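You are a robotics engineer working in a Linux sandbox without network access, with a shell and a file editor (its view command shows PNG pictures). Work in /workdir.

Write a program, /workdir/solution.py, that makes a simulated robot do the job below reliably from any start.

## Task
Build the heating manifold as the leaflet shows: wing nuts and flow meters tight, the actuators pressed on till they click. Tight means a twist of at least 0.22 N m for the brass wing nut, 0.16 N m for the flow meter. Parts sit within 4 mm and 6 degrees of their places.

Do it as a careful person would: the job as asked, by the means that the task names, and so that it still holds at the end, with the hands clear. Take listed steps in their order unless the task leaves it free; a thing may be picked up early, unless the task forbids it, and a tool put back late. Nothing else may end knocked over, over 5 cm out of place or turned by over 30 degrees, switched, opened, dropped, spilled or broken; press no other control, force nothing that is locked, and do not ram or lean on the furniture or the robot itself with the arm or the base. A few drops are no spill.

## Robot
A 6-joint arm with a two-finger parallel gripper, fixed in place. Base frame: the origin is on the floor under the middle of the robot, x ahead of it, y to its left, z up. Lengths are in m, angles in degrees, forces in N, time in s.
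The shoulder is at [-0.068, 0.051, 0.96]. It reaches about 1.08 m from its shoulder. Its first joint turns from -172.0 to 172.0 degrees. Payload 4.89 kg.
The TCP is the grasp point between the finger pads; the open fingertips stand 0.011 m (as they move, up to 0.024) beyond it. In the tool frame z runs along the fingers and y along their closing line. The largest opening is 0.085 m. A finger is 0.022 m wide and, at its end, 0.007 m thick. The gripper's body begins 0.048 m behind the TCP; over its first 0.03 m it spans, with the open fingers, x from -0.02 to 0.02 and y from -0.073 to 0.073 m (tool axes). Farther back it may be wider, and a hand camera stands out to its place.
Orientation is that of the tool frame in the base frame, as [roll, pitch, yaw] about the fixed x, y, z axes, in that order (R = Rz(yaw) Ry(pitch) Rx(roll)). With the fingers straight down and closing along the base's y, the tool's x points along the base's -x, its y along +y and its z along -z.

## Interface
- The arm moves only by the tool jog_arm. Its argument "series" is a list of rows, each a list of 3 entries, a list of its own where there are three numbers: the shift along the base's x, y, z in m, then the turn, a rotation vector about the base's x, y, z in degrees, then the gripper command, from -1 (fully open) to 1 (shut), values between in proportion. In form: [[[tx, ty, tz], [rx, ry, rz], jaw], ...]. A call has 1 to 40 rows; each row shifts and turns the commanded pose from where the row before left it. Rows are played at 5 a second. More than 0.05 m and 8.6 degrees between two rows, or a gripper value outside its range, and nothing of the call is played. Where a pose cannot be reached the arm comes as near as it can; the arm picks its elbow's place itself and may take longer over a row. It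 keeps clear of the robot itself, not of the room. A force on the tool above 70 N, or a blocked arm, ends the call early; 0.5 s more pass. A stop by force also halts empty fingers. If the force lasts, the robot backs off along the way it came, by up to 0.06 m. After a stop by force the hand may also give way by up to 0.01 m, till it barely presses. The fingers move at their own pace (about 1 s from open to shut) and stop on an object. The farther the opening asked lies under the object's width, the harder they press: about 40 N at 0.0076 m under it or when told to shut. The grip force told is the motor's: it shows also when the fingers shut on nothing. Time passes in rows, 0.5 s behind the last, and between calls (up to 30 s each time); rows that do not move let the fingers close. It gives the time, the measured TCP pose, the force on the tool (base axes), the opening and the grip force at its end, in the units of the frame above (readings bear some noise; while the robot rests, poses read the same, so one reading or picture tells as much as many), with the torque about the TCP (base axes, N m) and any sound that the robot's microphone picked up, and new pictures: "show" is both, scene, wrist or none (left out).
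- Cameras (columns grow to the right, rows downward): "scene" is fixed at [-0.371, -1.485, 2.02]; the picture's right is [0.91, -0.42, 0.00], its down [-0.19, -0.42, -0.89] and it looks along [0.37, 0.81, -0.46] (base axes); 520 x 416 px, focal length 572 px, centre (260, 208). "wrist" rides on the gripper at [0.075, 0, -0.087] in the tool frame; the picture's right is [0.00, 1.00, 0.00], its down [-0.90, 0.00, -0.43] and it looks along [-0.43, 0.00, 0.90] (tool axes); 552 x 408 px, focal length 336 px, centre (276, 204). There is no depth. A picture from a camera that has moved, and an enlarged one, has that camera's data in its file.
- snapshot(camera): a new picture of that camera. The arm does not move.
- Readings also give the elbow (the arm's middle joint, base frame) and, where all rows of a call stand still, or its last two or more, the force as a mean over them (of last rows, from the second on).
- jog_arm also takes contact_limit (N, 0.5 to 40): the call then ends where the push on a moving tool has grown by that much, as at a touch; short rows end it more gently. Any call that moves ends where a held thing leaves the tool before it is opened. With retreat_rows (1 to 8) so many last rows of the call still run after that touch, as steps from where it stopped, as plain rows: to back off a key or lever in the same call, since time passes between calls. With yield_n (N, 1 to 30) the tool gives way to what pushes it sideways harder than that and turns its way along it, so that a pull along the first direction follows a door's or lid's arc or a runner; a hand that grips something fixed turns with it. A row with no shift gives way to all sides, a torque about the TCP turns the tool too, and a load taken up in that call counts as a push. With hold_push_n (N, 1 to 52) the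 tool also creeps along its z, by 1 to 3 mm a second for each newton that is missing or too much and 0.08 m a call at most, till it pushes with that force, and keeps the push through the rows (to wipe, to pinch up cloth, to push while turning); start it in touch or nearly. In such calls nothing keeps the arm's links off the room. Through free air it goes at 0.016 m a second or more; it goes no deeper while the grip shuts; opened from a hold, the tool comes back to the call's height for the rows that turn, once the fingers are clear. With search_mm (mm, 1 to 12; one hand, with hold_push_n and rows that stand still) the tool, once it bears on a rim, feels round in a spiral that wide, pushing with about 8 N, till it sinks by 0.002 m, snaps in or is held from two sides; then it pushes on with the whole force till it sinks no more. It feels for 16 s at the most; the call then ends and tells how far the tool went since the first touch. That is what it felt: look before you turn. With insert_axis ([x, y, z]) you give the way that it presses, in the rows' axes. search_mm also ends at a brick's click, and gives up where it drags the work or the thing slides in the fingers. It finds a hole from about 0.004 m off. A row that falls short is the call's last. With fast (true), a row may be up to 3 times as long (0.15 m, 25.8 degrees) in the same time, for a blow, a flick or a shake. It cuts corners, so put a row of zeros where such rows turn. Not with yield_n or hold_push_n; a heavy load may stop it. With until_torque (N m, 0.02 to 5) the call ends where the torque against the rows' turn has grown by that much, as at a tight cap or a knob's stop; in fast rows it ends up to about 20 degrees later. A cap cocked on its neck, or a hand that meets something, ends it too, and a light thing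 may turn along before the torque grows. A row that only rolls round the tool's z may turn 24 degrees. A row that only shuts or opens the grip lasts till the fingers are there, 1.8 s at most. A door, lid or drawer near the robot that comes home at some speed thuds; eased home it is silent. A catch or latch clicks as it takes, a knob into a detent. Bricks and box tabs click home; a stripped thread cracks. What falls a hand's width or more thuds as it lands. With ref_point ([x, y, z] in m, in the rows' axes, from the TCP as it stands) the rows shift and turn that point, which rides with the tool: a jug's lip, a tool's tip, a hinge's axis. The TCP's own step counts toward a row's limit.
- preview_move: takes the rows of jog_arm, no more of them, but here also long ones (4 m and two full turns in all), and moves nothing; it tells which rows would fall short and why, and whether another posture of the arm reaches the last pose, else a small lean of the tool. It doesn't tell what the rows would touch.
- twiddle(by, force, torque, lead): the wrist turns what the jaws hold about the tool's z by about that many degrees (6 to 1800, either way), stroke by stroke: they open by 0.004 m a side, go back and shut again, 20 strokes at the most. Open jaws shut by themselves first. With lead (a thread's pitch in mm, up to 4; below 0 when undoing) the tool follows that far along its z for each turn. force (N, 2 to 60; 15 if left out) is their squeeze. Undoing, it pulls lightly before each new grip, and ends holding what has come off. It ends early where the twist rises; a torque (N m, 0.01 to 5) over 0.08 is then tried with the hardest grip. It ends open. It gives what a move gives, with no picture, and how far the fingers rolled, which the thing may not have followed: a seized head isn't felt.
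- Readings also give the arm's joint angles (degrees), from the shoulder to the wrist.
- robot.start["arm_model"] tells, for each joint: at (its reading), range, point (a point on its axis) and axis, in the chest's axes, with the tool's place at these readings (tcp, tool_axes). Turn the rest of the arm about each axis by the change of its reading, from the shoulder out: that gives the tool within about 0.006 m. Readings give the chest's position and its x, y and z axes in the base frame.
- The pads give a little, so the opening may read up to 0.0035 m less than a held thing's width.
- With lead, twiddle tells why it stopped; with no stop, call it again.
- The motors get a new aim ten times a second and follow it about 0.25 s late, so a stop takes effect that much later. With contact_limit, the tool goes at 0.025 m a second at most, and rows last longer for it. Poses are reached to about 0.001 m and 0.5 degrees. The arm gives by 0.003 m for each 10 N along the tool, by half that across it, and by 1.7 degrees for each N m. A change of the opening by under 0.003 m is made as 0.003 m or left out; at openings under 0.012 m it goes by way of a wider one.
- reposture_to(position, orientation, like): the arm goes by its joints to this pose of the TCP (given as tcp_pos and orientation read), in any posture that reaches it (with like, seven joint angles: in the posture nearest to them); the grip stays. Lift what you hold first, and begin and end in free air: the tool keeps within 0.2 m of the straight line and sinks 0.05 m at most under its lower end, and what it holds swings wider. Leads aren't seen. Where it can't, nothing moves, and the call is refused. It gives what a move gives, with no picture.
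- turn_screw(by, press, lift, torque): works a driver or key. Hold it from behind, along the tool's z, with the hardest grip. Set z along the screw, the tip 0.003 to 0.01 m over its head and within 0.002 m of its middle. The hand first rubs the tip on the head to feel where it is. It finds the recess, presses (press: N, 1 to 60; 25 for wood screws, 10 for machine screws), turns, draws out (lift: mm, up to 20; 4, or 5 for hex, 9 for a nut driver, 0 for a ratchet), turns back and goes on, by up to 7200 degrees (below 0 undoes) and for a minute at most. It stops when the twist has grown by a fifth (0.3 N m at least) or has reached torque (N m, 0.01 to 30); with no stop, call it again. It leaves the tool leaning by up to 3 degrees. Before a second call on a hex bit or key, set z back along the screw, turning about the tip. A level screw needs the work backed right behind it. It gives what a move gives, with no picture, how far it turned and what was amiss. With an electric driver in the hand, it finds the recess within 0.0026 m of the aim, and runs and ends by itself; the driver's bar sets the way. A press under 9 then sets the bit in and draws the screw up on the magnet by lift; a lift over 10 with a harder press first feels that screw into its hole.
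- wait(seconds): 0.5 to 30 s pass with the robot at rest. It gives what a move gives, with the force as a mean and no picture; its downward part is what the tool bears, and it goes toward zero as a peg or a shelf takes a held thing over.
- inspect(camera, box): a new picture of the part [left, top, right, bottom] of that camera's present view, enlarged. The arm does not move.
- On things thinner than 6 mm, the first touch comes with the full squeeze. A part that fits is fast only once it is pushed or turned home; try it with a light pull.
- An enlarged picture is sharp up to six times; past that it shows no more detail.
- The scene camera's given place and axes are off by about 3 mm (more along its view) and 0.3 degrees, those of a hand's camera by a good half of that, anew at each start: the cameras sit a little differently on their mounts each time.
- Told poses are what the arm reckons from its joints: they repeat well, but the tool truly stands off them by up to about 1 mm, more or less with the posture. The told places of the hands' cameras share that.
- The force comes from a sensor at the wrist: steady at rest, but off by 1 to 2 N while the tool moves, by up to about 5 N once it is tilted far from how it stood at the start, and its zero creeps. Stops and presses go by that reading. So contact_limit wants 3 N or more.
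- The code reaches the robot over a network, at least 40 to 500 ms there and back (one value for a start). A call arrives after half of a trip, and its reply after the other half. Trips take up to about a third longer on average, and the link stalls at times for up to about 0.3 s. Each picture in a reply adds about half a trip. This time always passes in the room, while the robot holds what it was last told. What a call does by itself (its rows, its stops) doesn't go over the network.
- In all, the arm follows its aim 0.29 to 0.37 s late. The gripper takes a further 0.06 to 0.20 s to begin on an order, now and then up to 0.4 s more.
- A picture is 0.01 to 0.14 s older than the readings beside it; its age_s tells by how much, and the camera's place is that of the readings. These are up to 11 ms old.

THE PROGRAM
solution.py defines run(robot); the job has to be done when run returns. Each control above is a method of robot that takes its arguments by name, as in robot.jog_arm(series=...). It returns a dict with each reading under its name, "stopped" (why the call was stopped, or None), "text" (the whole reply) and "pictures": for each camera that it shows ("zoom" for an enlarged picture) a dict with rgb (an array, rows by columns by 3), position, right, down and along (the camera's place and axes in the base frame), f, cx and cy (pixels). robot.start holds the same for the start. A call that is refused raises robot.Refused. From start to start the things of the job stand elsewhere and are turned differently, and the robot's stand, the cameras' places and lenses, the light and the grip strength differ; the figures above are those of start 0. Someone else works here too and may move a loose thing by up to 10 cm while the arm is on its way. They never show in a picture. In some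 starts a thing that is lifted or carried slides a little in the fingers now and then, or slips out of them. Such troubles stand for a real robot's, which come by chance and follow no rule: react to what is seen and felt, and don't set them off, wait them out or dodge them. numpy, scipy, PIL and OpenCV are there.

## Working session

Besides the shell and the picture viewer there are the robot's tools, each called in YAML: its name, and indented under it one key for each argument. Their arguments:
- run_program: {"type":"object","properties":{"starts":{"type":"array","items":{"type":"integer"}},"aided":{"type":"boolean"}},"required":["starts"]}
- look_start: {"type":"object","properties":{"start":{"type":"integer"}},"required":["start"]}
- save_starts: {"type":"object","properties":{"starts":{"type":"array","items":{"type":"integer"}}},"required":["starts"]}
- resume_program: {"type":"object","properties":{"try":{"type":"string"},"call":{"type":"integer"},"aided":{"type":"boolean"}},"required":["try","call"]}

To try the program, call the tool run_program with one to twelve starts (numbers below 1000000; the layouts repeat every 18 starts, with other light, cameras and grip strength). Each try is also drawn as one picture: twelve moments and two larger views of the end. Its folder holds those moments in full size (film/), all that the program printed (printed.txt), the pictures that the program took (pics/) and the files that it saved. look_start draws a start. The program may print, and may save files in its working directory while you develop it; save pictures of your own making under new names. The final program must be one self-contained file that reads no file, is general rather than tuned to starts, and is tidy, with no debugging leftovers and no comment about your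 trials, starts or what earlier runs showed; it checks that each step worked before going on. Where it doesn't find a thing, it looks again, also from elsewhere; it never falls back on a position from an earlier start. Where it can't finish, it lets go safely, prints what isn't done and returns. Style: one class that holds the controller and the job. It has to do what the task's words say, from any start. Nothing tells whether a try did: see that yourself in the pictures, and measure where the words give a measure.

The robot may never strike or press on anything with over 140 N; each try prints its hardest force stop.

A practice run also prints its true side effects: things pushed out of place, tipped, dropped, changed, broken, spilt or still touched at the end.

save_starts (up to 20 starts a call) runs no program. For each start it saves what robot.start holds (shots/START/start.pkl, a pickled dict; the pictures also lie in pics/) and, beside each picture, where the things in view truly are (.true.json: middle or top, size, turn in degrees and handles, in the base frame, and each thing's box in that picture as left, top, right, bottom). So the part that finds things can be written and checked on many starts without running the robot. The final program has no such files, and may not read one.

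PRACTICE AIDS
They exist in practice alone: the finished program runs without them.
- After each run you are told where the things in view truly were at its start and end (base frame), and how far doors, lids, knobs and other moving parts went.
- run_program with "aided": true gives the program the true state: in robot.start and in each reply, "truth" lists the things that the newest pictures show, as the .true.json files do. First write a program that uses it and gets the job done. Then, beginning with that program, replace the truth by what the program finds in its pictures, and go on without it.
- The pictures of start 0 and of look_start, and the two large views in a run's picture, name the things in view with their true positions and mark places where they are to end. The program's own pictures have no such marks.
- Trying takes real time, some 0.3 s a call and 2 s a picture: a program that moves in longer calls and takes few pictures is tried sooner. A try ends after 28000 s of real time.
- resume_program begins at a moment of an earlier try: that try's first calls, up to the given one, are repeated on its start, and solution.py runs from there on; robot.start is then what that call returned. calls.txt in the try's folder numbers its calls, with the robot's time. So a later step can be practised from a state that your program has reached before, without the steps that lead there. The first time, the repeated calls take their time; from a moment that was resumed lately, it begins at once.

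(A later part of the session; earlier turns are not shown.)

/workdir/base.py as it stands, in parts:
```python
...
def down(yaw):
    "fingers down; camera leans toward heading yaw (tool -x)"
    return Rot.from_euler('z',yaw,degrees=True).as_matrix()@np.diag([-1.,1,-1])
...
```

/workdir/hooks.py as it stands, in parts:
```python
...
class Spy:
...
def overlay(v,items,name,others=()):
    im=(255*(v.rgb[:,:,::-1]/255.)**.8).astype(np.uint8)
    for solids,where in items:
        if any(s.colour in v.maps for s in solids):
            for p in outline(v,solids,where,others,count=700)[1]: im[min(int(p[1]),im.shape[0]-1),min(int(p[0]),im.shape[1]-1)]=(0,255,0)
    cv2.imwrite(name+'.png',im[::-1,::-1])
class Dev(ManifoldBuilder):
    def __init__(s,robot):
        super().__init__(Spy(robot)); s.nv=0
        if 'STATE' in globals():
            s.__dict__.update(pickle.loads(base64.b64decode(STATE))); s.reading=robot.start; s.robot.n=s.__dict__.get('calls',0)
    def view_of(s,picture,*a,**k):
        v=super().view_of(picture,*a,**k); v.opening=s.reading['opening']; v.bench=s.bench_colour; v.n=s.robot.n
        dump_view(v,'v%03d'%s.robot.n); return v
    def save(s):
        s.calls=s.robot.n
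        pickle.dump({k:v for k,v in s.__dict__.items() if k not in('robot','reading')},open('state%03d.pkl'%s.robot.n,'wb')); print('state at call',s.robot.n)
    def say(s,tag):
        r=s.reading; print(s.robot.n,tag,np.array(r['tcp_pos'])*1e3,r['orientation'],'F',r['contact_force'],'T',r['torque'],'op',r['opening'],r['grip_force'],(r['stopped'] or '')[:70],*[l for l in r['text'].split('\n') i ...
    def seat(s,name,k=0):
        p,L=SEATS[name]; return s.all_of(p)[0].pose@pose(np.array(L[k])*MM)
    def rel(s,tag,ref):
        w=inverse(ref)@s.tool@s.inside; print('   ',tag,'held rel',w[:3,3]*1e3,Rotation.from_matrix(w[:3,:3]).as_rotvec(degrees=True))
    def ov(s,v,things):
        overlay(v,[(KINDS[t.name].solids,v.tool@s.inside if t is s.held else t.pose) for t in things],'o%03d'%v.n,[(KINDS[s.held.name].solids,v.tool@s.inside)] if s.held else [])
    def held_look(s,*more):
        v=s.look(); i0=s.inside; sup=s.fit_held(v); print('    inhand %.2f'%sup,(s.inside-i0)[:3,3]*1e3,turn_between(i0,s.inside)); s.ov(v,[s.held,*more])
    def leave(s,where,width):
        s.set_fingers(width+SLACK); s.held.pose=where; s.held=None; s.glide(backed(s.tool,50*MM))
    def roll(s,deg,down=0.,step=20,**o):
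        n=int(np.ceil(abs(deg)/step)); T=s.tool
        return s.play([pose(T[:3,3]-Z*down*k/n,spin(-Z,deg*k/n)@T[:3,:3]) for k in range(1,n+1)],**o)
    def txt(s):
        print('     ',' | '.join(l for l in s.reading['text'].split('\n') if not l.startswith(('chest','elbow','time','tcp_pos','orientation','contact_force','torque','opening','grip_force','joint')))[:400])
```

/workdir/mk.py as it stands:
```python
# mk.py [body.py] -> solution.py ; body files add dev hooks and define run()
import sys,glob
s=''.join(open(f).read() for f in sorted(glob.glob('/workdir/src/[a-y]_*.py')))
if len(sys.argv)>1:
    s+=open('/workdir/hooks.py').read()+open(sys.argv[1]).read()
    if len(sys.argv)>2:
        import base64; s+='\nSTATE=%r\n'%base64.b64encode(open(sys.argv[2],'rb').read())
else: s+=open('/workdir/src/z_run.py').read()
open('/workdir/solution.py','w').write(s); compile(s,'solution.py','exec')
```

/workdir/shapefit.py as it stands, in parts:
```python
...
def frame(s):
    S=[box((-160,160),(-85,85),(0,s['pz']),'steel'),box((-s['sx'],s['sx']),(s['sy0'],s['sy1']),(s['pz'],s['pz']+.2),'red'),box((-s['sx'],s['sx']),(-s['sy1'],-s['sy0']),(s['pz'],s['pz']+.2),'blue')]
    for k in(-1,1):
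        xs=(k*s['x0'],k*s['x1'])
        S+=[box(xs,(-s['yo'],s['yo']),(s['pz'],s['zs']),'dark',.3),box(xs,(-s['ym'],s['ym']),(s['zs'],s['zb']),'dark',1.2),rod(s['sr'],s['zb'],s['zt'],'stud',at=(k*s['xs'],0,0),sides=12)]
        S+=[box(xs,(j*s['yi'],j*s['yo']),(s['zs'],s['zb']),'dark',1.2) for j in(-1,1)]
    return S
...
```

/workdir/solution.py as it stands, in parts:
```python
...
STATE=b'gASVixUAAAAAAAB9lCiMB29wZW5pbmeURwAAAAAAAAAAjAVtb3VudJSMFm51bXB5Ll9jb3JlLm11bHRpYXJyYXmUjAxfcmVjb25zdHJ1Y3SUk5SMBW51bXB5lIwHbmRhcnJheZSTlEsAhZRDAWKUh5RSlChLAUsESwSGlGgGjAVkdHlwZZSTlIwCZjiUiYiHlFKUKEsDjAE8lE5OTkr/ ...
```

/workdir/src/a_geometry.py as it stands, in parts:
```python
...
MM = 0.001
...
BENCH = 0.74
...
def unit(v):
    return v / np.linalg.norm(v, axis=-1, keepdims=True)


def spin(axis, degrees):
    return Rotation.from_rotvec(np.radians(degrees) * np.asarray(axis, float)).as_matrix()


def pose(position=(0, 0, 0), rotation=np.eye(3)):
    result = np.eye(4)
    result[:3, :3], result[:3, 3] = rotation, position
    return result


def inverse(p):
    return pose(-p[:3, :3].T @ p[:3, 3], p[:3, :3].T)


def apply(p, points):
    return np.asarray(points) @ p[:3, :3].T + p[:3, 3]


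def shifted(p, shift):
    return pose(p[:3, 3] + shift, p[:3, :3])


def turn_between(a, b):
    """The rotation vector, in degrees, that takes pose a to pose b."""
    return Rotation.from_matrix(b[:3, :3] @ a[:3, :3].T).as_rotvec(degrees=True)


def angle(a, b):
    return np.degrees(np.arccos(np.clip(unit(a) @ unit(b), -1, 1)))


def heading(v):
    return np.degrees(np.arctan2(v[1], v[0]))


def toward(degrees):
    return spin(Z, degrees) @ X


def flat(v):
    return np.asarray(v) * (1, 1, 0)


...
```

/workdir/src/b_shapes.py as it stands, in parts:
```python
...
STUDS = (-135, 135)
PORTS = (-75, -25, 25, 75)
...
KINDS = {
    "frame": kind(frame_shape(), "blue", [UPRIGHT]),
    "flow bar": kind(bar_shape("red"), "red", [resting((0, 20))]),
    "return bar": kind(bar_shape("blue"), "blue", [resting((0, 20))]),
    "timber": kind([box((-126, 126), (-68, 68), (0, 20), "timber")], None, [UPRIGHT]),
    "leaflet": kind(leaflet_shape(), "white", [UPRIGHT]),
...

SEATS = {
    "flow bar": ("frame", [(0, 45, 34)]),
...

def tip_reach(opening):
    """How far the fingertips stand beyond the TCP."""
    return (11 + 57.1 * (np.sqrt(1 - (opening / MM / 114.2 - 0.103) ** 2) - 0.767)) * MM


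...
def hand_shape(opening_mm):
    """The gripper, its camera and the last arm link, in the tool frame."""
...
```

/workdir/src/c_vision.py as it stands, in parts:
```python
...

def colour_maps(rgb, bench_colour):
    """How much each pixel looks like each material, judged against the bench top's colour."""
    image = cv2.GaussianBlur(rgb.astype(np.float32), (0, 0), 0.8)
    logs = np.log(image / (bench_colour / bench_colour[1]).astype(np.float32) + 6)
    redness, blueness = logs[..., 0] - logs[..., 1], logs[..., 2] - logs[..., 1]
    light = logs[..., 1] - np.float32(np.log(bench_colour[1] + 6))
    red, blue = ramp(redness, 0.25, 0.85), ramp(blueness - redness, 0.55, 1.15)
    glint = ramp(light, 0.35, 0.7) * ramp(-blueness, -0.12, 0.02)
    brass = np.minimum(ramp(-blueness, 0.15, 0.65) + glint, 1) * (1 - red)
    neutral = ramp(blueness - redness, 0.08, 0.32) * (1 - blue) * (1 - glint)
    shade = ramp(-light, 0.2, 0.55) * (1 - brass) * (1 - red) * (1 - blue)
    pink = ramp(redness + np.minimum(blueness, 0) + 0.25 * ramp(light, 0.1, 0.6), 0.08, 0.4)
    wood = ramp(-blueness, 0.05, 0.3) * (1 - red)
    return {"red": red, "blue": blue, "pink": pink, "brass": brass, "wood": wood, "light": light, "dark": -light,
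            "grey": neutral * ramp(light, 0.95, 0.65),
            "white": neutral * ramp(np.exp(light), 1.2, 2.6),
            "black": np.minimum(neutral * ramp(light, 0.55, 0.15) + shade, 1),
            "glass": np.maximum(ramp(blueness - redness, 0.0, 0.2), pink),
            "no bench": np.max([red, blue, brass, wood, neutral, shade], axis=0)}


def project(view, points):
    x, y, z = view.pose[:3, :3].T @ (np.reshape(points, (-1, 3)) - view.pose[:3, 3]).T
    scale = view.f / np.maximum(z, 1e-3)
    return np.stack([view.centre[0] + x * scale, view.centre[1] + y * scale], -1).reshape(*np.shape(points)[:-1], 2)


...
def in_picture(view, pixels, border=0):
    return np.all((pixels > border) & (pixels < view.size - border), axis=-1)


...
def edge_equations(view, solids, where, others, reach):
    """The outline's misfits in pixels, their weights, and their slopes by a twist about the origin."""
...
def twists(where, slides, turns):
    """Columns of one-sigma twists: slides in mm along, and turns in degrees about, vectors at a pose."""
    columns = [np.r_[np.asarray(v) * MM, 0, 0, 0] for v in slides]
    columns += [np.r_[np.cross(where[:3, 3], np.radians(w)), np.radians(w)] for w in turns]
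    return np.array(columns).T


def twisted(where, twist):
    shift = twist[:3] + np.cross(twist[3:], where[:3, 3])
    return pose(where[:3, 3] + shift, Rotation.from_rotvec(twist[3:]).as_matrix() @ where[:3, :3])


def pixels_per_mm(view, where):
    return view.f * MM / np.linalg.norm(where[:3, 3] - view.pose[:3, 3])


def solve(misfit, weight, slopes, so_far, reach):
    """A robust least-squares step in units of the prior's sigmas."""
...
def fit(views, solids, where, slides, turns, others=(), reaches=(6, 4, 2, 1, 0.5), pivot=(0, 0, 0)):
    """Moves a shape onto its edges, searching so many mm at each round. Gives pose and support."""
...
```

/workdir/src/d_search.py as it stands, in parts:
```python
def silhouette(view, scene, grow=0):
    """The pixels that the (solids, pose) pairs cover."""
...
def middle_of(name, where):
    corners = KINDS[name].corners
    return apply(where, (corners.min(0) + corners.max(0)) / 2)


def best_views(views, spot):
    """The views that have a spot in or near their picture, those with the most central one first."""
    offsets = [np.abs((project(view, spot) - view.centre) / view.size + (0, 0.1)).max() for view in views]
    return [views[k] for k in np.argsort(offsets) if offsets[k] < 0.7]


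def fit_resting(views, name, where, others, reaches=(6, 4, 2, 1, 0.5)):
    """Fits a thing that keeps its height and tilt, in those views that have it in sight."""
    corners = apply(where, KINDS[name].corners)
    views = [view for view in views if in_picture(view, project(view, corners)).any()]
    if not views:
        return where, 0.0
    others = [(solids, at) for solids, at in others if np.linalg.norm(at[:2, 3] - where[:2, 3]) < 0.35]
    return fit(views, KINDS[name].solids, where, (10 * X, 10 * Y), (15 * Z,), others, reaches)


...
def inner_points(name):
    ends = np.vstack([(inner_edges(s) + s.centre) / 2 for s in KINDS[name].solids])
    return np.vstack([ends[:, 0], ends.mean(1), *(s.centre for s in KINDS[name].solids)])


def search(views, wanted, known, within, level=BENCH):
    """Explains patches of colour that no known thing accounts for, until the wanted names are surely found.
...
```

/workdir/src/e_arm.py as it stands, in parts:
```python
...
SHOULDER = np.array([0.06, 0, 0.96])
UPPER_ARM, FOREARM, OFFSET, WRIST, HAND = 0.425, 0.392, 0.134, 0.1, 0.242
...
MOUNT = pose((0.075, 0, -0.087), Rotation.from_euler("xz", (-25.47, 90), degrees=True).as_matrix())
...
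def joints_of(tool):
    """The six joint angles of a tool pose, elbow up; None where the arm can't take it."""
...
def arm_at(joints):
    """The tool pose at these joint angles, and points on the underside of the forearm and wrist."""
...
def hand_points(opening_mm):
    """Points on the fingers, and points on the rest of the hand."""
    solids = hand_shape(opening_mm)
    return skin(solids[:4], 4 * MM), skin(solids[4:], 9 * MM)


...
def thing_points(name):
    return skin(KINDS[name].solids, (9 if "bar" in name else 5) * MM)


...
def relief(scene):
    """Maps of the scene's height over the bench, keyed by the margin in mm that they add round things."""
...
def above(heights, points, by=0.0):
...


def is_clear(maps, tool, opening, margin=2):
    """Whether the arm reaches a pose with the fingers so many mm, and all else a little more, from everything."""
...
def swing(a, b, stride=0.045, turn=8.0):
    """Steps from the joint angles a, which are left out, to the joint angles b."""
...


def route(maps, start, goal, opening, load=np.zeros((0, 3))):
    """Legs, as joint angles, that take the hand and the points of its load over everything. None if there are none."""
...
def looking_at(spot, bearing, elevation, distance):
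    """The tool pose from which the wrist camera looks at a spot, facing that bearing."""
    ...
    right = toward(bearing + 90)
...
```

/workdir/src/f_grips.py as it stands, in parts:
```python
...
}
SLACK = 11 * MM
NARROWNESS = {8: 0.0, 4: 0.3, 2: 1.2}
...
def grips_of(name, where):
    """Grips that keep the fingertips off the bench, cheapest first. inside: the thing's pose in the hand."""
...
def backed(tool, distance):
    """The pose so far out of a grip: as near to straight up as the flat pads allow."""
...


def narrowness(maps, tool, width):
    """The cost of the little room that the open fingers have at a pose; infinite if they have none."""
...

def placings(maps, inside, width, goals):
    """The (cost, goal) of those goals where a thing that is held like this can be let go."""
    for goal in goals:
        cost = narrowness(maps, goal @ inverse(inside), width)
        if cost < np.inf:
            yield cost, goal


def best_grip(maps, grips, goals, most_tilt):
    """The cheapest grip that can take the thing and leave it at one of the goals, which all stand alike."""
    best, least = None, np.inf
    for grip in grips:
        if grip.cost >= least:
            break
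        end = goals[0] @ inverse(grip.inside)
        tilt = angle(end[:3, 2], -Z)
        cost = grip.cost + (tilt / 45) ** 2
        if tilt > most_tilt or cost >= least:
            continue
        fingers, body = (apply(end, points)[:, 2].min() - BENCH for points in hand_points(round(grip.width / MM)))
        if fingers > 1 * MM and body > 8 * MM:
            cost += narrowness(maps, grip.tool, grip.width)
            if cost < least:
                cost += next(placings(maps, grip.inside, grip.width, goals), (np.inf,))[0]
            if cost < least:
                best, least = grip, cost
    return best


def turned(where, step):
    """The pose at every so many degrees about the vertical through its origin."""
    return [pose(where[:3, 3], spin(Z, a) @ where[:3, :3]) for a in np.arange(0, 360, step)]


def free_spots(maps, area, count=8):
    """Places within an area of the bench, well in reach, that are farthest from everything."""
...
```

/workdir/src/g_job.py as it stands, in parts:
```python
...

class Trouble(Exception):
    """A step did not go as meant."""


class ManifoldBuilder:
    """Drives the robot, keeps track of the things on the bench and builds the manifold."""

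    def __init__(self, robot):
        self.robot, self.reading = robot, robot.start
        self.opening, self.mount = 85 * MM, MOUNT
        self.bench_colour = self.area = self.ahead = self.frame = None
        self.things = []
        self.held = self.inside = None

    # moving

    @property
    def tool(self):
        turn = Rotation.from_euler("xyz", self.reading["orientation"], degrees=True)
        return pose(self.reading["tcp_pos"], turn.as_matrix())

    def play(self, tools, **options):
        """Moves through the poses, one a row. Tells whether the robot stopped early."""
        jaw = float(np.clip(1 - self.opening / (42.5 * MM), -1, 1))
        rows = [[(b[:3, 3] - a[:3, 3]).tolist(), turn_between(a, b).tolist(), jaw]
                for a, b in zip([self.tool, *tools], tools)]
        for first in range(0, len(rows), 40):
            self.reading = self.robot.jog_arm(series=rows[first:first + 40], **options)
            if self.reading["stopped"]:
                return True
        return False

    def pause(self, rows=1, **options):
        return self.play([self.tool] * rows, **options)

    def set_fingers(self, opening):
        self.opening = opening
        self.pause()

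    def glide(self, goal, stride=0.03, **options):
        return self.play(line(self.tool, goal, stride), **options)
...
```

View /workdir/pics/a.png

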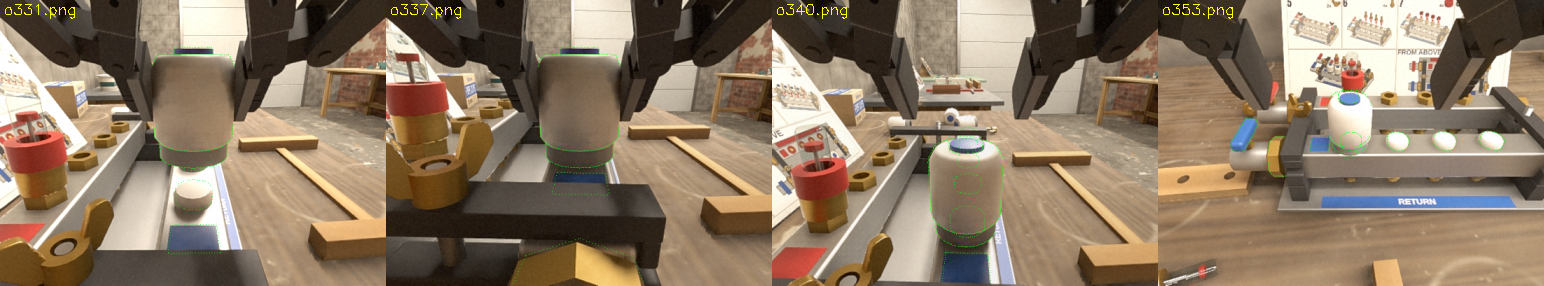

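```bash
cd /workdir
python3 - <<'EOF'
s=open('src/b_shapes.py').read()
i=s.index('SEATS = {'); j=s.index('def tip_reach')
s=s[:i].rstrip()+'''


def seats(base, places, rim, rest, lean):
    """Where a kind of part belongs on its base. It meets its mate at the height rim and drops on to the height rest."""
    return SimpleNamespace(base=base, places=np.array(places) * MM, rim=rim * MM, rest=rest * MM, lean=lean)


# The leaflet's steps, in their order. lean: the most degrees that the hand may lean there.
STEPS = {
    "flow bar": seats("frame", [(0, 45, 34)], 18, 0, 5),
    "return bar": seats("frame", [(0, -45, 34)], 18, 0, 5),
    "clamp": seats("frame", [(x, 0, 60) for x in STUDS], 18.7, 0, 25),
    "nut": seats("frame", [(x, 0, 80) for x in STUDS], 8.7, 6.7, 62),
    "meter": seats("flow bar", [(x, 0, 37.2) for x in PORTS], 7.5, 4.8, 62),
    "ring": seats("flow bar", [(x, 0, 60.5) for x in PORTS], 40.7, 0, 35),
    "actuator": seats("return bar", [(x, 0, 36) for x in PORTS], 7.4, 1.7, 62),
}

# pitch in m; degrees to the seat; the twist to give, in N m; where the fingertips pinch, and how wide.
THREADS = {
    "nut": SimpleNamespace(pitch=1.25 * MM, degrees=2100, twist=0.34, tips=5 * MM, width=38.3 * MM),
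    "meter": SimpleNamespace(pitch=1.5 * MM, degrees=1060, twist=0.26, tips=11 * MM, width=25.4 * MM),
}


'''+s[j:]
open('src/b_shapes.py','w').write(s)

s=open('src/g_job.py').read()
i=s.index('class Trouble'); 
head=s[:i]
s=head+'''class Trouble(Exception):
    """A step did not go as meant."""


class ManifoldBuilder:
    """Drives the robot, keeps track of the things on the bench and builds the manifold."""

    def __init__(self, robot):
        self.robot, self.reading = robot, robot.start
        self.opening, self.mount = WIDE_OPEN, MOUNT
        self.bench_colour = self.area = self.ahead = self.frame = None
        self.things = []
        self.held = self.grip = self.inside = self.upward = None
        self.clicked = False

    # moving

    @property
    def tool(self):
        turn = Rotation.from_euler("xyz", self.reading["orientation"], degrees=True)
        return pose(self.reading["tcp_pos"], turn.as_matrix())

    def play(self, tools, openings=None, **options):
        """Moves through the poses, one a row. Tells whether the robot stopped early."""
        jaws = [float(np.clip(1 - 2 * opening / WIDE_OPEN, -1, 1)) for opening in openings or [self.opening] * len(tools)]
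        rows = [[(b[:3, 3] - a[:3, 3]).tolist(), turn_between(a, b).tolist(), jaw]
                for a, b, jaw in zip([self.tool, *tools], tools, jaws)]
        for first in range(0, len(rows), 40):
            self.reading = self.robot.jog_arm(series=rows[first:first + 40], **options)
            self.clicked |= "snap" in str(self.reading.get("heard"))
            if self.reading["stopped"]:
                return True
        return False

    def pause(self, rows=1, **options):
        return self.play([self.tool] * rows, **options)

    def set_fingers(self, opening):
        self.opening = opening
        self.pause()

    def glide(self, goal, **options):
        return self.play(line(self.tool, goal, 0.03), **options)

    def settle_at(self, goal):
        """Closes in on a nearby pose, gently and by the readings."""
        for _ in range(3):
            if (np.linalg.norm(goal[:3, 3] - self.tool[:3, 3]) < 0.6 * MM
                    and np.linalg.norm(turn_between(self.tool, goal)) < 0.45):
                break
            if self.glide(goal, contact_limit=6):
                break

    def back_off(self, distance=50 * MM):
        self.glide(backed(self.tool, distance))

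    def scene(self, *but):
        return [(KINDS[thing.name].solids, thing.pose) for thing in self.things
                if not any(thing is other for other in (self.held, *but))]

    def travel(self, goal, opening=None):
        """Goes to a pose over the top of everything; an empty hand takes the given opening on the way."""
        if self.held:
            load, span = apply(self.inside, thing_points(self.held.name)), self.grip.width
        else:
            load, span = np.zeros((0, 3)), self.opening if opening is None else opening
        legs = route(relief(self.scene()), self.tool, goal, span, load)
        if legs is None:
            raise Trouble("there is no clear way")
        self.opening = self.opening if self.held else span
        if self.play([tool for a, b in legs for tool in (*swing(a, b), arm_at(b)[0])]):
            raise Trouble(f"the arm {self.reading['stopped']}")

    # looking

    def view_of(self, picture):
        """A wrist picture with its colour maps, and with the camera's pose as calibrated."""
        axes = np.c_[picture["right"], picture["down"], picture["along"]]
        tool = pose(self.reading["tcp_pos"], Rotation.from_matrix(axes).as_matrix() @ MOUNT[:3, :3].T)
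        rgb = np.asarray(picture["rgb"])
        bench_colour = np.median(rgb[..., 1]) * WOOD_HUE if self.bench_colour is None else self.bench_colour
        return SimpleNamespace(
            tool=tool, pose=tool @ self.mount, f=picture["f"], centre=np.array([picture["cx"], picture["cy"]]),
            size=np.array(rgb.shape[1::-1]), rgb=rgb, maps=colour_maps(rgb, bench_colour),
            hand=[(hand_shape(round(self.reading["opening"] / MM))[:8], tool)])

    def look(self):
        self.pause(1, show="wrist")
        return self.view_of(self.reading["pictures"]["wrist"])

    def look_at(self, spot, bearing, elevation, distance):
        """Takes a picture of a spot from as near to the asked viewpoint as the arm can get."""
        maps = relief(self.scene())
        outward = (heading(spot - SHOULDER) - bearing + 180) % 360 - 180
        for share, lower, farther in sorted(itertools.product((0, 0.5, 1), (0, 1, 2, 3), (0, 1, 2)), key=sum):
            tool = looking_at(spot, bearing + share * outward, elevation - 8 * lower, distance + 0.05 * farther)
            if is_clear(maps, tool, WIDE_OPEN, 16):
                self.travel(tool, WIDE_OPEN)
                return self.look()
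        raise Trouble("there is no viewpoint")

    def add(self, name, where):
        """seat: which of its kind's places it is in. done: fastened there. turned: degrees screwed in."""
        self.things.append(SimpleNamespace(name=name, pose=where, seat=None, done=False, turned=0.0))

    def forget(self, thing):
        self.things = [other for other in self.things if other is not thing]

    def all_of(self, name):
        return [thing for thing in self.things if thing.name == name]

    def missing(self, names):
        return [name for name in names for _ in range(KINDS[name].count - len(self.all_of(name)))]

    def on_bench(self, spot):
        if self.frame is None:
            return np.hypot(*spot[:2]) < 1.3
        offset = spot - self.frame.pose[:3, 3]
        return abs(offset @ toward(self.ahead - 90)) < 0.7 and -0.36 < offset @ toward(self.ahead) < 0.5

    def discover(self, views, names, least):
        """Adds those of the named things that are still unknown and show in the views."""
        if self.missing(names):
            for score, name, where in search(views, self.missing(names), self.scene(), self.on_bench):
                if score > least and self.missing([name]):
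                    self.add(name, where)

    def find_frame(self):
        camera = self.robot.start["pictures"]["scene"]
        place, along = np.array(camera["position"]), np.array(camera["along"])
        first = heading(place + along * (BENCH - place[2]) / along[2] - SHOULDER)
        for turn in (0, 25, -25, 50, -50, 80, -80, 110, -110):
            if abs(first + turn) < 150:
                view = self.look_at(flat(SHOULDER) + toward(first + turn) * 0.76 + Z * BENCH, first + turn, 62, 0.58)
                self.discover([view], ["frame"], 0.45)
            if self.things:
                self.frame = self.things[0]
                across = self.frame.pose[:3, 1]
                self.ahead = heading(across * np.sign(across @ (self.frame.pose[:3, 3] - SHOULDER)))
                around = [self.spot(x, y) for x in np.linspace(-0.45, 0.45, 40) for y in np.linspace(-0.3, 0.1, 20)]
                pixels = project(view, np.array(around))
                columns, rows = pixels[in_picture(view, pixels)].astype(int).T
                colours = view.rgb[rows, columns][~silhouette(view, [*view.hand, *self.scene()], 4)[rows, columns]]
                warmth = colours[:, 0] / (colours[:, 2] + 1.0)
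                self.bench_colour = np.median(colours[warmth > 0.85 * np.median(warmth)], axis=0)
                return
        raise Trouble("the frame is nowhere to be seen")

    def spot(self, right, ahead):
        """A place on the bench, from the frame's middle as the robot faces it."""
        return self.frame.pose[:3, 3] + toward(self.ahead - 90) * right + toward(self.ahead) * ahead

    def sweep(self, shift=0.0, turn=0.0):
        """Pictures of the whole working area, in a near and a far row."""
        rights = np.linspace(-0.42, 0.42, 5) + shift
        places = [(right, -0.1) for right in rights] + [(right, 0.18) for right in rights[::-1]]
        return [self.look_at(self.spot(*place), self.ahead + turn, 66, 0.53) for place in places]

    def calibrate(self, views):
        """Finds where the camera truly sits on the hand, from views of the frame from several sides."""
        so_far = np.zeros(10)
        for reach in (5, 3, 2, 1, 0.7, 0.5):
            frame_free = twists(self.frame.pose, (10 * X, 10 * Y, 0.5 * Z), (5 * Z,))
            mount_free = twists(self.mount, 2 * np.eye(3), 0.2 * np.eye(3))
            parts = []
            for view in views:
                span = max(2.5, reach * pixels_per_mm(view, self.frame.pose))
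                misfit, weight, slopes = edge_equations(view, KINDS["frame"].solids, self.frame.pose, self.scene(self.frame), span)
                axes = view.tool[:3, :3].T
                parts.append((misfit, weight, np.c_[slopes @ frame_free, -slopes @ twists(view.pose, 2 * axes, 0.2 * axes)],
                              np.full(len(misfit), span)))
            misfit, weight, slopes, spans = (np.concatenate(column) for column in zip(*parts))
            step = solve(misfit, weight, slopes, so_far, spans)
            so_far += step
            self.frame.pose, self.mount = twisted(self.frame.pose, frame_free @ step[:4]), twisted(self.mount, mount_free @ step[4:])
            for view in views:
                view.pose = view.tool @ self.mount

    def survey(self):
        self.find_frame()
        views = self.sweep()
        self.frame.pose = fit_resting(views, "frame", self.frame.pose, [])[0]
        for name in ("return bar", "flow bar", "leaflet"):
            self.discover(views, [name], 0.3)
        self.calibrate(views + [self.look_at(self.spot(0, 0), self.ahead + turn, elevation, 0.36)
                                for turn, elevation in ((90, 64), (0, 48), (0, 82), (-90, 64))])
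        self.take_stock(views)
        if self.missing(STEPS):
            self.review()
        self.area = ConvexHull([thing.pose[:2, 3] for thing in self.things if thing.name != "carton"]).equations

    def take_stock(self, views):
        """Checks the loose things against the views, and searches those for the things that are missing."""
        for thing in self.things:
            near = [view for view in best_views(views, middle_of(thing.name, thing.pose)) if shows(view, thing.name, thing.pose)]
            if thing.name in STEPS and thing.seat is None and near:
                thing.pose, support = fit_resting(near[:3], thing.name, thing.pose, self.scene(thing))
                self.note("stock", thing.name, support)
                if support < 0.35:
                    self.forget(thing)
        for name in ("return bar", "flow bar"):
            self.discover(views, [name], 0.4)
        bars = self.all_of("return bar") + self.all_of("flow bar")
        if len(bars) == 2 and self.missing(["timber"]):
            self.add("timber", pose(flat(bars[0].pose[:3, 3] + bars[1].pose[:3, 3]) / 2 + Z * BENCH, bars[0].pose[:3, :3]))
        for names in (["carton"], ["holder"], ["actuator"], ["ring"], ["meter", "nut"], ["clamp"]):
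            self.discover(views, names, 0.4)

    def review(self, place=None):
        """Looks round a place, then over the whole bench from several sides, until no part is missing."""
        if place is not None:
            self.take_stock([self.look_at(flat(place) + Z * BENCH, self.ahead + turn, 68, 0.42) for turn in (-30, 30)])
        for shift, turn in ((0.05, 0), (-0.05, 40), (0, -40)):
            if self.missing(STEPS):
                self.take_stock(self.sweep(shift, turn))

    # planning

    def seat_of(self, name, index):
        return self.all_of(STEPS[name].base)[0].pose @ pose(STEPS[name].places[index])

    def stopovers(self, maps, name, rest):
        """Poses at free places of the bench; a lying thing is offered with its top toward the robot first."""
        for turn, spot in itertools.product((0, 30, -30, 60, -60, 90, -90), free_spots(maps, self.area)):
            where = pose(spot, spin(Z, heading(spot - SHOULDER) - 90 + turn)) @ rest
            if above(maps[8], apply(shifted(where, Z * 2 * MM), thing_points(name))):
                yield where

    def plan(self, name, index):
        """The next move toward filling a seat: a thing, a grip, a goal, and whether that goal is the seat."""
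        step, kind = STEPS[name], KINDS[name]
        seats = turned(shifted(self.seat_of(name, index), Z * step.rest), 15 if name in THREADS else kind.symmetry or 15)
        loose = [(thing, relief(self.scene(thing))) for thing in self.all_of(name) if thing.seat is None]
        moves = [(thing, best_move(maps, name, thing.pose, seats, step.lean)) for thing, maps in loose]
        if any(move for _, move in moves):
            thing, move = min(((thing, move) for thing, move in moves if move), key=lambda pair: pair[1].cost)
            return thing, move, True
        for (thing, maps), rest in itertools.product(loose, kind.rests[:1] if name == "meter" else kind.rests[::-1]):
            stops = (stop for stop in self.stopovers(maps, name, rest) if best_move(maps, name, stop, seats, step.lean))
            move = best_move(maps, name, thing.pose, list(itertools.islice(stops, 16)), 62)
            if move:
                return thing, move, False
        for thing, _ in loose:
            for other in sorted(self.things, key=lambda other: np.linalg.norm(other.pose[:3, 3] - thing.pose[:3, 3]))[1:5]:
                if other.name in STEPS and other.seat is None and "bar" not in other.name:
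                    maps = relief(self.scene(other))
                    rest = shifted(other.pose, -flat(other.pose[:3, 3]) - Z * BENCH)
                    stops = [stop for stop in self.stopovers(maps, other.name, rest)
                             if np.linalg.norm(stop[:3, 3] - thing.pose[:3, 3]) > 0.15]
                    move = best_move(maps, other.name, other.pose, stops, 62)
                    if move:
                        return other, move, False
        raise Trouble(f"no {name} can be taken")

    # handling

    def holding(self):
        return abs(self.reading["opening"] - self.grip.width) < 4 * MM

    def pick_up(self, thing, grip):
        """Takes a thing. Tells False, with nothing done, if a close look shows that it calls for a new plan."""
        self.travel(backed(grip.tool, 60 * MM), grip.width + SLACK)
        view = self.look()
        where, support = fit_resting([view], thing.name, thing.pose, self.scene(thing))
        self.note("hover", thing.name, support, (where - thing.pose)[:3, 3] / MM, turn_between(thing.pose, where)[2], view=view, things=[(thing.name, where)])
        if support < 0.35:
            self.forget(thing)
            raise Trouble(f"the {thing.name} is not where it was")
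        tool, thing.pose = where @ inverse(thing.pose) @ grip.tool, where
        if np.linalg.norm(tool[:3, 3] - grip.tool[:3, 3]) > 4 * MM or np.linalg.norm(turn_between(grip.tool, tool)) > 8:
            return False
        self.glide(tool, contact_limit=6)
        if np.linalg.norm(tool[:3, 3] - self.tool[:3, 3]) > 3 * MM:
            raise Trouble(f"the fingers met something by the {thing.name}")
        self.grip = grip
        self.set_fingers(0.0)
        if not self.holding():
            self.set_fingers(grip.width + SLACK)
            raise Trouble(f"the fingers missed the {thing.name}")
        miss = inverse(self.tool) @ tool
        self.held, self.upward = thing, self.tool[2, :3]
        self.inside = pose(miss[:3, 3] * (1, 0, 1), spin(Y, turn_between(np.eye(4), miss)[1])) @ grip.inside
        self.back_off()
        return True

    def fit_held(self, view):
        """Corrects the held thing's pose in the hand, in the ways that one picture can tell."""
        across = unit(np.cross(Y, apply(self.inside, self.grip.pinch) - self.mount[:3, 3]))
        way = view.tool[:3, :3] @ unit(across - 0.75 * (across @ self.upward) * self.upward)
        x, y, z = view.tool[:3, :3].T
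        where, support = fit([view], KINDS[self.held.name].solids, view.tool @ self.inside, (3 * way, 0.3 * y),
                             (0.1 * x, 0.5 * y, 0.1 * z), self.scene(), (4, 2, 1, 0.5), self.grip.pinch)
        self.note("inhand", self.held.name, support, (inverse(view.tool) @ where - self.inside)[:3, 3] / MM,
                  turn_between(self.inside, inverse(view.tool) @ where)[1], view=view, things=[(self.held.name, where)])
        self.inside = inverse(view.tool) @ where

    def height_over(self, goal):
        """How high the held thing is over a pose. It must still be in the hand."""
        if not self.holding():
            raise Trouble(f"the {self.held.name} has left the hand")
        return (self.tool @ self.inside)[2, 3] - goal[2, 3]

    def lower(self, goal, rim):
        """Brings the held thing over a goal, lines it up just over the rim and lets it down till it touches."""
        self.travel(shifted(goal, Z * (rim + 22 * MM)) @ inverse(self.inside))
        self.height_over(goal)
        self.fit_held(self.look())
        self.settle_at(shifted(goal, Z * (rim + 4 * MM)) @ inverse(self.inside))
        self.glide(shifted(goal, -Z * 4 * MM) @ inverse(self.inside), contact_limit=8 if "bar" in self.held.name else 4)
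        return self.height_over(goal)

    def let_go(self, where):
        self.set_fingers(self.grip.width + SLACK)
        self.held.pose, self.held = where, None
        self.back_off(60 * MM)

    def put_down(self, goal):
        if abs(self.lower(goal, 0)) > 3.5 * MM:
            raise Trouble(f"the {self.held.name} did not come down on the bench")
        self.let_go(goal)

    def insert(self, goal, index):
        """Sets the held part into its seat, feeling for the way in where it doesn't drop in by itself."""
        thing, step = self.held, STEPS[self.held.name]
        self.clicked = False
        height = self.lower(goal, step.rim - step.rest)
        self.note("down", thing.name, height / MM)
        if step.rest or height > 3 * MM:
            self.pause(3, hold_push_n=10, search_mm=4, insert_axis=[0, 0, -1])
            height = self.height_over(goal)
            self.note("search", (inverse(goal) @ self.tool @ self.inside)[:3, 3] / MM, self.reading["text"].split("first touch")[-1][:90].replace("\\n", " "))
        if abs(height) > 3 * MM:
            raise Trouble(f"the {thing.name} did not go into its seat")
        thing.seat = index
        self.let_go(goal)
        view = self.look()
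        where, support = fit_resting([view], thing.name, goal, self.scene(thing), (3, 2, 1, 0.5))
        self.note("seated", thing.name, support, (inverse(goal) @ where)[:3, 3] / MM, turn_between(goal, where)[2], view=view, things=[(thing.name, where)])
        if support < 0.15:
            self.forget(thing)
            raise Trouble(f"the {thing.name} did not stay in its seat")

    def true_up(self, bar):
        """Measures where a bar lies in its slots."""
        views = [self.look_at(bar.pose[:3, 3], self.ahead + turn, 72, 0.33) for turn in (0,)]
        x, y, _ = bar.pose[:3, :3].T
        where, support = fit(views, KINDS[bar.name].solids, bar.pose, (3 * x, 0.5 * y), (0.2 * Z,), self.scene(bar))
        self.note("true_up", bar.name, support, (inverse(bar.pose) @ where)[:3, 3] / MM, view=views[0], things=[(bar.name, where)])
        if support > 0.4:
            bar.pose = where

    # fastening

    def screw_in(self, thing):
        """Turns a nut or a meter home from above, stroke by stroke, and on until the wrist feels its twist."""
        thread, home = THREADS[thing.name], self.seat_of(thing.name, thing.seat)
        maps, apart = relief(self.scene(thing)), thread.width + 9 * MM
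        tips = home[:3, 3] + Z * (thread.tips + tip_reach(thread.width))
        first, last = roll_window(maps, tips, apart)
        stride = 180 if thing.name == "nut" else last - first - 30

        def hand(roll, turned):
            return from_above(tips + Z * max(0, STEPS[thing.name].rest - thread.pitch * turned / 360), roll)

        def grip_roll():
            wings = heading(thing.pose[:3, 0]) - heading(hand(first, 0)[:3, 1])
            return first + (-wings % 180 if thing.name == "nut" else 0)

        self.travel(shifted(hand(grip_roll(), 0), Z * 60 * MM), apart)
        view = self.look()
        where, support = fit_resting([view], thing.name, thing.pose, self.scene(thing))
        self.note("on top", thing.name, support, (where - thing.pose)[:3, 3] / MM, turn_between(thing.pose, where)[2], first, last, view=view, things=[(thing.name, where)])
        if support < 0.15:
            self.forget(thing)
            raise Trouble(f"the {thing.name} is not in its seat")
        thing.pose = where
        tips[:2] = (where[:2, 3] + home[:2, 3]) / 2
        roll = grip_roll()
        self.glide(shifted(hand(roll, 0), Z * 58 * MM))
        if self.glide(hand(roll, thing.turned), contact_limit=6):
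            raise Trouble(f"the fingers met something by the {thing.name}")
        zero, snug, felt = self.reading["torque"][2], False, 0
        while felt < 2:
            if thing.turned > 2 * thread.degrees:
                raise Trouble(f"the {thing.name} does not get tight")
            if roll > (last - 4 if snug else first + stride - 4) and roll - stride >= first - 1:
                back = np.linspace(roll, roll - stride, int(stride / 23) + 2)
                self.opening = apart
                self.play([self.tool] + [hand(r, thing.turned) for r in back[1:]])
                roll -= stride
            end = roll + 4 if snug else max(first + stride, min(roll + 20, last))
            pace = 2 if snug else 23 if thing.turned + end - roll < thread.degrees - 240 else 11
            rolls = np.linspace(roll, end, int(np.ceil((end - roll) / pace)) + 1)
            if self.opening:
                self.set_fingers(0.0)
            if abs(self.reading["opening"] - thread.width) > 4 * MM:
                self.set_fingers(apart)
                raise Trouble(f"the fingers missed the {thing.name}")
            stopped = self.play([hand(r, thing.turned + r - roll) for r in rolls[1:]], **({} if snug else {"until_torque": 0.1}))
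            gone = end - roll - (heading(self.tool[:3, 0]) - heading(hand(end, 0)[:3, 0]) + 90) % 360 + 90
            roll, thing.turned = roll + gone, thing.turned + gone
            thing.pose = pose(home[:3, 3], spin(Z, -gone) @ thing.pose[:3, :3])
            twist = self.reading["torque"][2] - zero
            if snug or stopped:
                self.note("turn", round(thing.turned), twist, end=" | ")
            felt += snug and twist > thread.twist
            snug = stopped or snug and (twist > 0.08 or thing.turned < snug + 30) and snug
            snug = thing.turned if snug is True else snug
        self.note("tight")
        self.set_fingers(apart)
        self.back_off(70 * MM)

    def press_on(self, thing):
        """Presses an actuator down by its cap, ever harder, until it clicks."""
        home = self.seat_of(thing.name, thing.seat)
        cap = home[:3, 3] + Z * (56 * MM + tip_reach(0))
        first, last = roll_window(relief(self.scene(thing)), cap, 0)
        now = np.clip(joints_of(self.tool)[5], first, last)
        if not self.clicked:
            self.travel(from_above(cap + Z * 25 * MM, now), 0.0)
            self.glide(from_above(cap - Z * 4 * MM, now), contact_limit=4)
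            self.note("cap", (self.tool[:3, 3] - cap) / MM)
            if abs(self.tool[2, 3] - cap[2] - 1 * MM) > 3 * MM:
                raise Trouble("the actuator does not sit on its adapter")
            for force in (25, 40, 52, 52):
                if not self.clicked:
                    self.pause(5, hold_push_n=force)
            self.note("pressed", force, (self.tool[:3, 3] - cap) / MM, self.reading.get("heard"), self.clicked)
            self.back_off()
        if not self.clicked:
            raise Trouble("the actuator did not click")
        thing.pose = home

    # the job

    def seated(self, name, index):
        return next((thing for thing in self.all_of(name) if thing.seat == index), None)

    def install(self, name, index):
        """Fills one seat and fastens what is in it."""
        for _ in range(8):
            if self.seated(name, index):
                break
            thing, move, final = self.plan(name, index)
            self.note("plan", name, index, thing.name, "final" if final else "STOPOVER", round(angle(move.grip.tool[:3, 2], -Z)), move.cost)
            if self.pick_up(thing, move.grip):
                if final:
                    self.insert(move.goal, index)
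                else:
                    self.put_down(move.goal)
        thing = self.seated(name, index)
        if thing is None:
            raise Trouble(f"no {name} got to its seat")
        if name in THREADS:
            self.screw_in(thing)
        elif name == "actuator":
            self.press_on(thing)
        thing.done = True

    def free_hand(self):
        """Puts back what the hand still holds, and draws the hand clear."""
        if self.held and self.holding():
            self.back_off(30 * MM)
            self.put_down(self.held.pose)
        else:
            if self.held:
                self.forget(self.held)
                self.held = None
            self.back_off(60 * MM)

    def build(self):
        self.survey()
        self.checkpoint()
        for name, step in STEPS.items():
            if step.base != "frame" and name != "ring":
                self.true_up(self.all_of(step.base)[0])
            for index in range(len(step.places)):
                for attempt in range(4):
                    try:
                        self.install(name, index)
                        break
                    except Trouble as trouble:
                        self.note("TROUBLE", trouble)
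                        self.checkpoint()
                        place = self.tool[:3, 3]
                        self.free_hand()
                        self.review(place)
                else:
                    raise Trouble(f"the {name} could not be fitted")
                self.checkpoint()
'''
open('src/g_job.py','w').write(s)

s=open('src/f_grips.py').read()
i=s.index('def placings'); j=s.index('def turned')
s=s[:i]+'''def best_move(maps, name, where, goals, most_lean):
    """The cheapest grip that takes a thing and leaves it at one of the goals, which all stand alike; or None."""
    best = SimpleNamespace(cost=np.inf, grip=None, goal=None)
    for grip in grips_of(name, where) if goals else ():
        if grip.cost >= best.cost:
            break
        ends = [goal @ inverse(grip.inside) for goal in goals[:1]]
        lean = angle(ends[0][:3, 2], -Z)
        cost = grip.cost + (lean / 45) ** 2
        if lean > most_lean or cost >= best.cost:
            continue
        fingers, body = (apply(ends[0], points)[:, 2].min() - BENCH for points in hand_points(round(grip.width / MM)))
        cost += narrowness(maps, grip.tool, grip.width) if fingers > 1 * MM and body > 8 * MM else np.inf
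        for goal in goals:
            if cost >= best.cost:
                break
            total = cost + narrowness(maps, goal @ inverse(grip.inside), grip.width)
            if total < best.cost:
                best = SimpleNamespace(cost=total, grip=grip, goal=goal)
    return best if best.grip else None


def from_above(position, roll):
    """The tool pose that points straight down, with the arm's last joint at that angle."""
    reach = position - SHOULDER
    pan = heading(reach) - np.degrees(np.arcsin(OFFSET / np.hypot(*reach[:2])))
    return pose(position, spin(Z, pan + 180 - roll) @ np.diag([1, -1, -1]))


def roll_window(maps, position, opening):
    """The first and the last angle of the longest clear turn of a hand that points straight down."""
    rolls = range(-160, 161, 10)
    runs = itertools.groupby(rolls, lambda roll: is_clear(maps, from_above(position, roll), opening))
    longest = max((list(run) for clear, run in runs if clear), key=len, default=[0])
    return longest[0], longest[-1]


'''+s[j:]
s=s.replace("""        ends = [goal @ inverse(grip.inside) for goal in goals[:1]]
        lean = angle(ends[0][:3, 2], -Z)""","""        end = goals[0] @ inverse(grip.inside)
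        lean = angle(end[:3, 2], -Z)""").replace("apply(ends[0], points)","apply(end, points)")
s=s.replace("SLACK = 11 * MM","WIDE_OPEN, SLACK = 85 * MM, 11 * MM")
open('src/f_grips.py','w').write(s)
s=open('src/d_search.py').read()
s=s.replace('''def fit_resting(''','''def shows(view, name, where):
    """Whether a thing at that pose would be well within the picture, and mostly clear of the fingers."""
    pixels = project(view, apply(where, inner_points(name)))
    columns, rows = pixels[in_picture(view, pixels, 8)].astype(int).T
    return np.sum(~silhouette(view, view.hand, 3)[rows, columns]) > 0.8 * len(pixels)


def fit_resting(''')
open('src/d_search.py','w').write(s)
s=open('src/c_vision.py').read()
s=s.replace("def colour_maps","WOOD_HUE = np.array([1.23, 1, 0.77])\n\n\ndef colour_maps",1)
open('src/c_vision.py','w').write(s)

s=open('hooks.py').read()
i=s.index('class Dev')
s=s[:i]+'''class Dev(ManifoldBuilder):
    def __init__(s,robot):
        super().__init__(Spy(robot)); s.out=open('notes.txt','w')
        if 'STATE' in globals():
            s.__dict__.update(pickle.loads(base64.b64decode(STATE))); s.reading=robot.start; s.robot.n=s.calls
    def view_of(s,picture,*a,**k):
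        v=super().view_of(picture,*a,**k); v.opening=s.reading['opening']; v.bench=s.bench_colour; v.n=s.robot.n
        pickle.dump(dict(tool=v.tool,pose=v.pose,f=v.f,centre=v.centre,rgb=v.rgb,opening=v.opening,bench=v.bench,scene=[(t.name,t.pose,t.seat) for t in s.things if t is not s.held],held=s.held and (s.held.name,s.inside,s.grip,s.upward)),open('v%03d.pkl'%s.robot.n,'wb')); return v
    def checkpoint(s):
        s.calls=s.robot.n
        pickle.dump({k:v for k,v in s.__dict__.items() if k not in('robot','reading','out')},open('state%03d.pkl'%s.robot.n,'wb'))
    def note(s,*a,view=None,things=(),end='\\n'):
        f=lambda x:'%.2f'%x if isinstance(x,float) else np.array2string(x,precision=1,suppress_small=True) if isinstance(x,np.ndarray) else str(x)
        line=('%d t%d '%(s.robot.n,s.reading['time']) if end=='\\n' else '')+' '.join(map(f,a)); s.out.write(line+end); s.out.flush()
        if a[0].isupper(): print(line[:150])
        if view is not None: overlay(view,[(KINDS[n].solids,w) for n,w in things],'o%03d'%view.n)
'''
open('hooks.py','w').write(s)
EOF
cat > body.py <<'EOF'
def run(robot):
    b=Dev(robot); b.build(); print('DONE')
EOF
cat > t2.py <<'EOF'
from dev import *
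for r in(-150,0,77): print(joints_of(from_above(np.array([.5,.6,.85]),r)))
EOF
python3 t2.py; python3 mk.py body.py
```

```text
[  43.3707   42.1569   75.6816  117.8385   90.     -150.    ]
[ 43.3707  42.1569  75.6816 117.8385  90.      -0.    ]
[ 43.3707  42.1569  75.6816 117.8385  90.      77.    ]
```

```bash
cd /workdir; python3 - <<'EOF'
s=open('src/g_job.py').read()
i=s.index('    def screw_in'); j=s.index('    def press_on')
s=s[:i]+'''    def pinch_pose(self, thing, roll):
        """The tool pose that pinches a nut or a meter from above, at that angle of the last joint."""
        thread = THREADS[thing.name]
        return from_above(thing.pose[:3, 3] + Z * (thread.tips + tip_reach(thread.width)), roll)

    def straddle(self, thing, first):
        """Lowers the open fingers round a nut or a meter in its seat; those of a nut face its wing tips."""
        def lined_up():
            wings = heading(self.pinch_pose(thing, first)[:3, 1]) - heading(thing.pose[:3, 0])
            return self.pinch_pose(thing, first + (wings % 180 if thing.name == "nut" else 0))

        self.travel(shifted(lined_up(), Z * 60 * MM), THREADS[thing.name].width + SLACK)
        view = self.look()
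        where, support = fit_resting([view], thing.name, thing.pose, self.scene(thing))
        self.note("on top", thing.name, support, (where - thing.pose)[:3, 3] / MM, turn_between(thing.pose, where)[2], view=view, things=[(thing.name, where)])
        if support < 0.15:
            self.forget(thing)
            raise Trouble(f"the {thing.name} is not in its seat")
        thing.pose = pose((where[:3, 3] + thing.pose[:3, 3]) / 2, where[:3, :3])
        if np.linalg.norm(turn_between(self.tool, lined_up())) > 20:
            self.glide(shifted(lined_up(), Z * 60 * MM))
        if self.glide(lined_up(), contact_limit=6):
            raise Trouble(f"the fingers met something by the {thing.name}")

    def new_pinch(self, thing, back):
        """Opens, turns the wrist back by so many degrees and pinches again."""
        width = THREADS[thing.name].width
        tools = [self.pinch_pose(thing, roll) for roll in np.linspace(self.roll, self.roll - back, int(back / 23) + 2)]
        self.opening = 0.0
        self.play(tools + tools[-1:] * 3, [width + SLACK] * (len(tools) + 2) + [0.0])
        if abs(self.reading["opening"] - width) > 4 * MM:
            self.set_fingers(width + SLACK)
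            raise Trouble(f"the fingers missed the {thing.name}")

    def stroke(self, thing, degrees, pace, **options):
        """Turns the pinched thing on by so many degrees a row. Tells whether the robot stopped early."""
        start, thread = self.roll, THREADS[thing.name]
        rolls = np.linspace(start, start + degrees, int(np.ceil(degrees / pace)) + 1)[1:]
        stopped = self.play([self.pinch_pose(thing, roll) for roll in rolls], **options)
        thing.turned += self.roll - start
        thing.pose = pose(thing.pose[:3, 3], spin(Z, start - self.roll) @ thing.pose[:3, :3])
        left = STEPS[thing.name].rest * max(0, 1 - thing.turned / thread.degrees)
        thing.pose[2, 3] = self.seat_of(thing.name, thing.seat)[2, 3] + left
        return stopped

    def screw_in(self, thing):
        """Runs a nut or a meter down in long strokes, then tightens it in short ones until the wrist feels its twist."""
        thread = THREADS[thing.name]
        lowest = shifted(self.pinch_pose(thing, 0), -Z * STEPS[thing.name].rest)[:3, 3]
        first, last = roll_window(relief(self.scene(thing)), lowest, thread.width + SLACK)
        stride = 180 if thing.name == "nut" else last - first - 30
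        self.note("window", first, last)
        self.straddle(thing, first)
        zero, snug_at, felt = self.reading["torque"][2], None, 0
        self.new_pinch(thing, 0)
        while felt < 2:
            if thing.turned > 2 * thread.degrees:
                raise Trouble(f"the {thing.name} does not get tight")
            if self.roll > (first + stride if snug_at is None else last) - 5:
                self.new_pinch(thing, stride)
            if snug_at is None:
                degrees = max(first + stride - self.roll, 5)
                far = thing.turned + degrees < thread.degrees - 240
                if self.stroke(thing, degrees, 23 if far else 11, until_torque=0.1):
                    snug_at = thing.turned
                    self.note("snug", round(snug_at), self.reading["torque"][2] - zero, self.reading["stopped"][:50], end=" | ")
            else:
                self.stroke(thing, 4, 2)
                twist = self.reading["torque"][2] - zero
                self.note("t", twist, end=" ")
                felt += twist > thread.twist
                if twist < 0.08 and thing.turned > snug_at + 20:
                    snug_at = None
        self.note("tight", round(thing.turned))
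        self.set_fingers(thread.width + SLACK)
        self.back_off(70 * MM)

'''+s[j:]
s=s.replace('''    def play(self''','''    @property
    def roll(self):
        return self.reading["joint angles"][-1]

    def play(self''')
s=s.replace("np.clip(joints_of(self.tool)[5], first, last)","np.clip(self.roll, first, last)")
open('src/g_job.py','w').write(s)
s=open('src/b_shapes.py').read()
s=s.replace("# pitch in m; degrees to the seat; the twist","# The degrees from the rim to the seat; the twist").replace("pitch=1.25 * MM, ","").replace("pitch=1.5 * MM, ","")
open('src/b_shapes.py','w').write(s)
EOF
python3 mk.py body.py
cat > tplan2.py <<'EOF'
from dev import *
import time
exec(open('src/g_job.py').read())
for st in map(int,sys.argv[1:]):
    W=pickle.load(open(f'/tmp/world{st}.pkl','rb')); b=ManifoldBuilder(SimpleNamespace(start={})); t0=time.time()
    for n,w in W: b.add(n,w)
    b.frame=b.things[0]; b.area=ConvexHull([t.pose[:2,3] for t in b.things if t.name!='carton']).equations; out=[]
    for name,step in STEPS.items():
        for k in range(len(step.places)):
            L=[]
            for it in range(6):
                try: th,m,final=b.plan(name,k)
                except Trouble as e: L.append('FAIL'); break
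                L.append(('' if th.name==name else th.name[0].upper())+('' if final else 'M%d/'%angle(m.goal[:3,2],Z))+'%d'%angle(m.grip.tool[:3,2],-Z)+('!' if narrowness(relief(b.scene(th)),m.grip.tool,m.grip.width)>1 else ''))
                th.pose=m.goal
                if final:
                    th.seat=k
                    if name in THREADS:
                        w=roll_window(relief(b.scene(th)),shifted(b.pinch_pose(th,0),-Z*step.rest)[:3,3],THREADS[name].width+SLACK); L.append('w%d'%(w[1]-w[0]))
                    th.pose=shifted(m.goal,-Z*step.rest); break
            out.append(name[0]+':'+','.join(L))
    print(st,'%.0fs'%(time.time()-t0),' '.join(out),flush=True)
EOF
export OMP_NUM_THREADS=1 OPENBLAS_NUM_THREADS=1; ls /tmp/world*; timeout 500 python3 tplan2.py 0 2 & timeout 500 python3 tplan2.py 5 8; wait
```

```text
/tmp/world0.pkl
/tmp/world1.pkl
/tmp/world10.pkl
/tmp/world11.pkl
/tmp/world12.pkl
/tmp/world13.pkl
/tmp/world14.pkl
/tmp/world15.pkl
/tmp/world16.pkl
/tmp/world17.pkl
/tmp/world2.pkl
/tmp/world3.pkl
/tmp/world4.pkl
/tmp/world5.pkl
/tmp/world6.pkl
/tmp/world7.pkl
/tmp/world8.pkl
/tmp/world9.pkl
0 18s f:0 r:0 c:0 c:0 n:45,w320 n:M89/7,45,w320 m:45,w320 m:37,w110 m:M98/29,52,w100 m:M98/14,52,w100 r:0 r:0 r:0 r:29 a:45 a:37 a:45 a:M89/7,45
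5 21s f:0 r:0 c:0 c:0 n:44,w320 n:37,w320 m:59,w320 m:59,w110 m:37,w110 m:RM0/0,RM0/0,FAIL r:0 r:0 r:0 r:0 a:45 a:31 a:35 a:M89/0,45
2 14s f:0 r:0 c:0 c:19 n:45,w320 n:45,w320 m:52,w320 m:52,w110 m:M98/0,52,w110 m:FAIL r:0 r:0 r:0 r:7 a:45 a:45 a:45 a:29
8 23s f:0 r:0 c:0 c:0 n:45,w320 n:M89/7,45,w320 m:52,w320 m:M98/0,52,w110 m:M98/9!,52,w100 m:M98/0!,52,w110 r:0 r:0 r:0 r:0 a:29 a:31 a:31 a:M89/14,45
```

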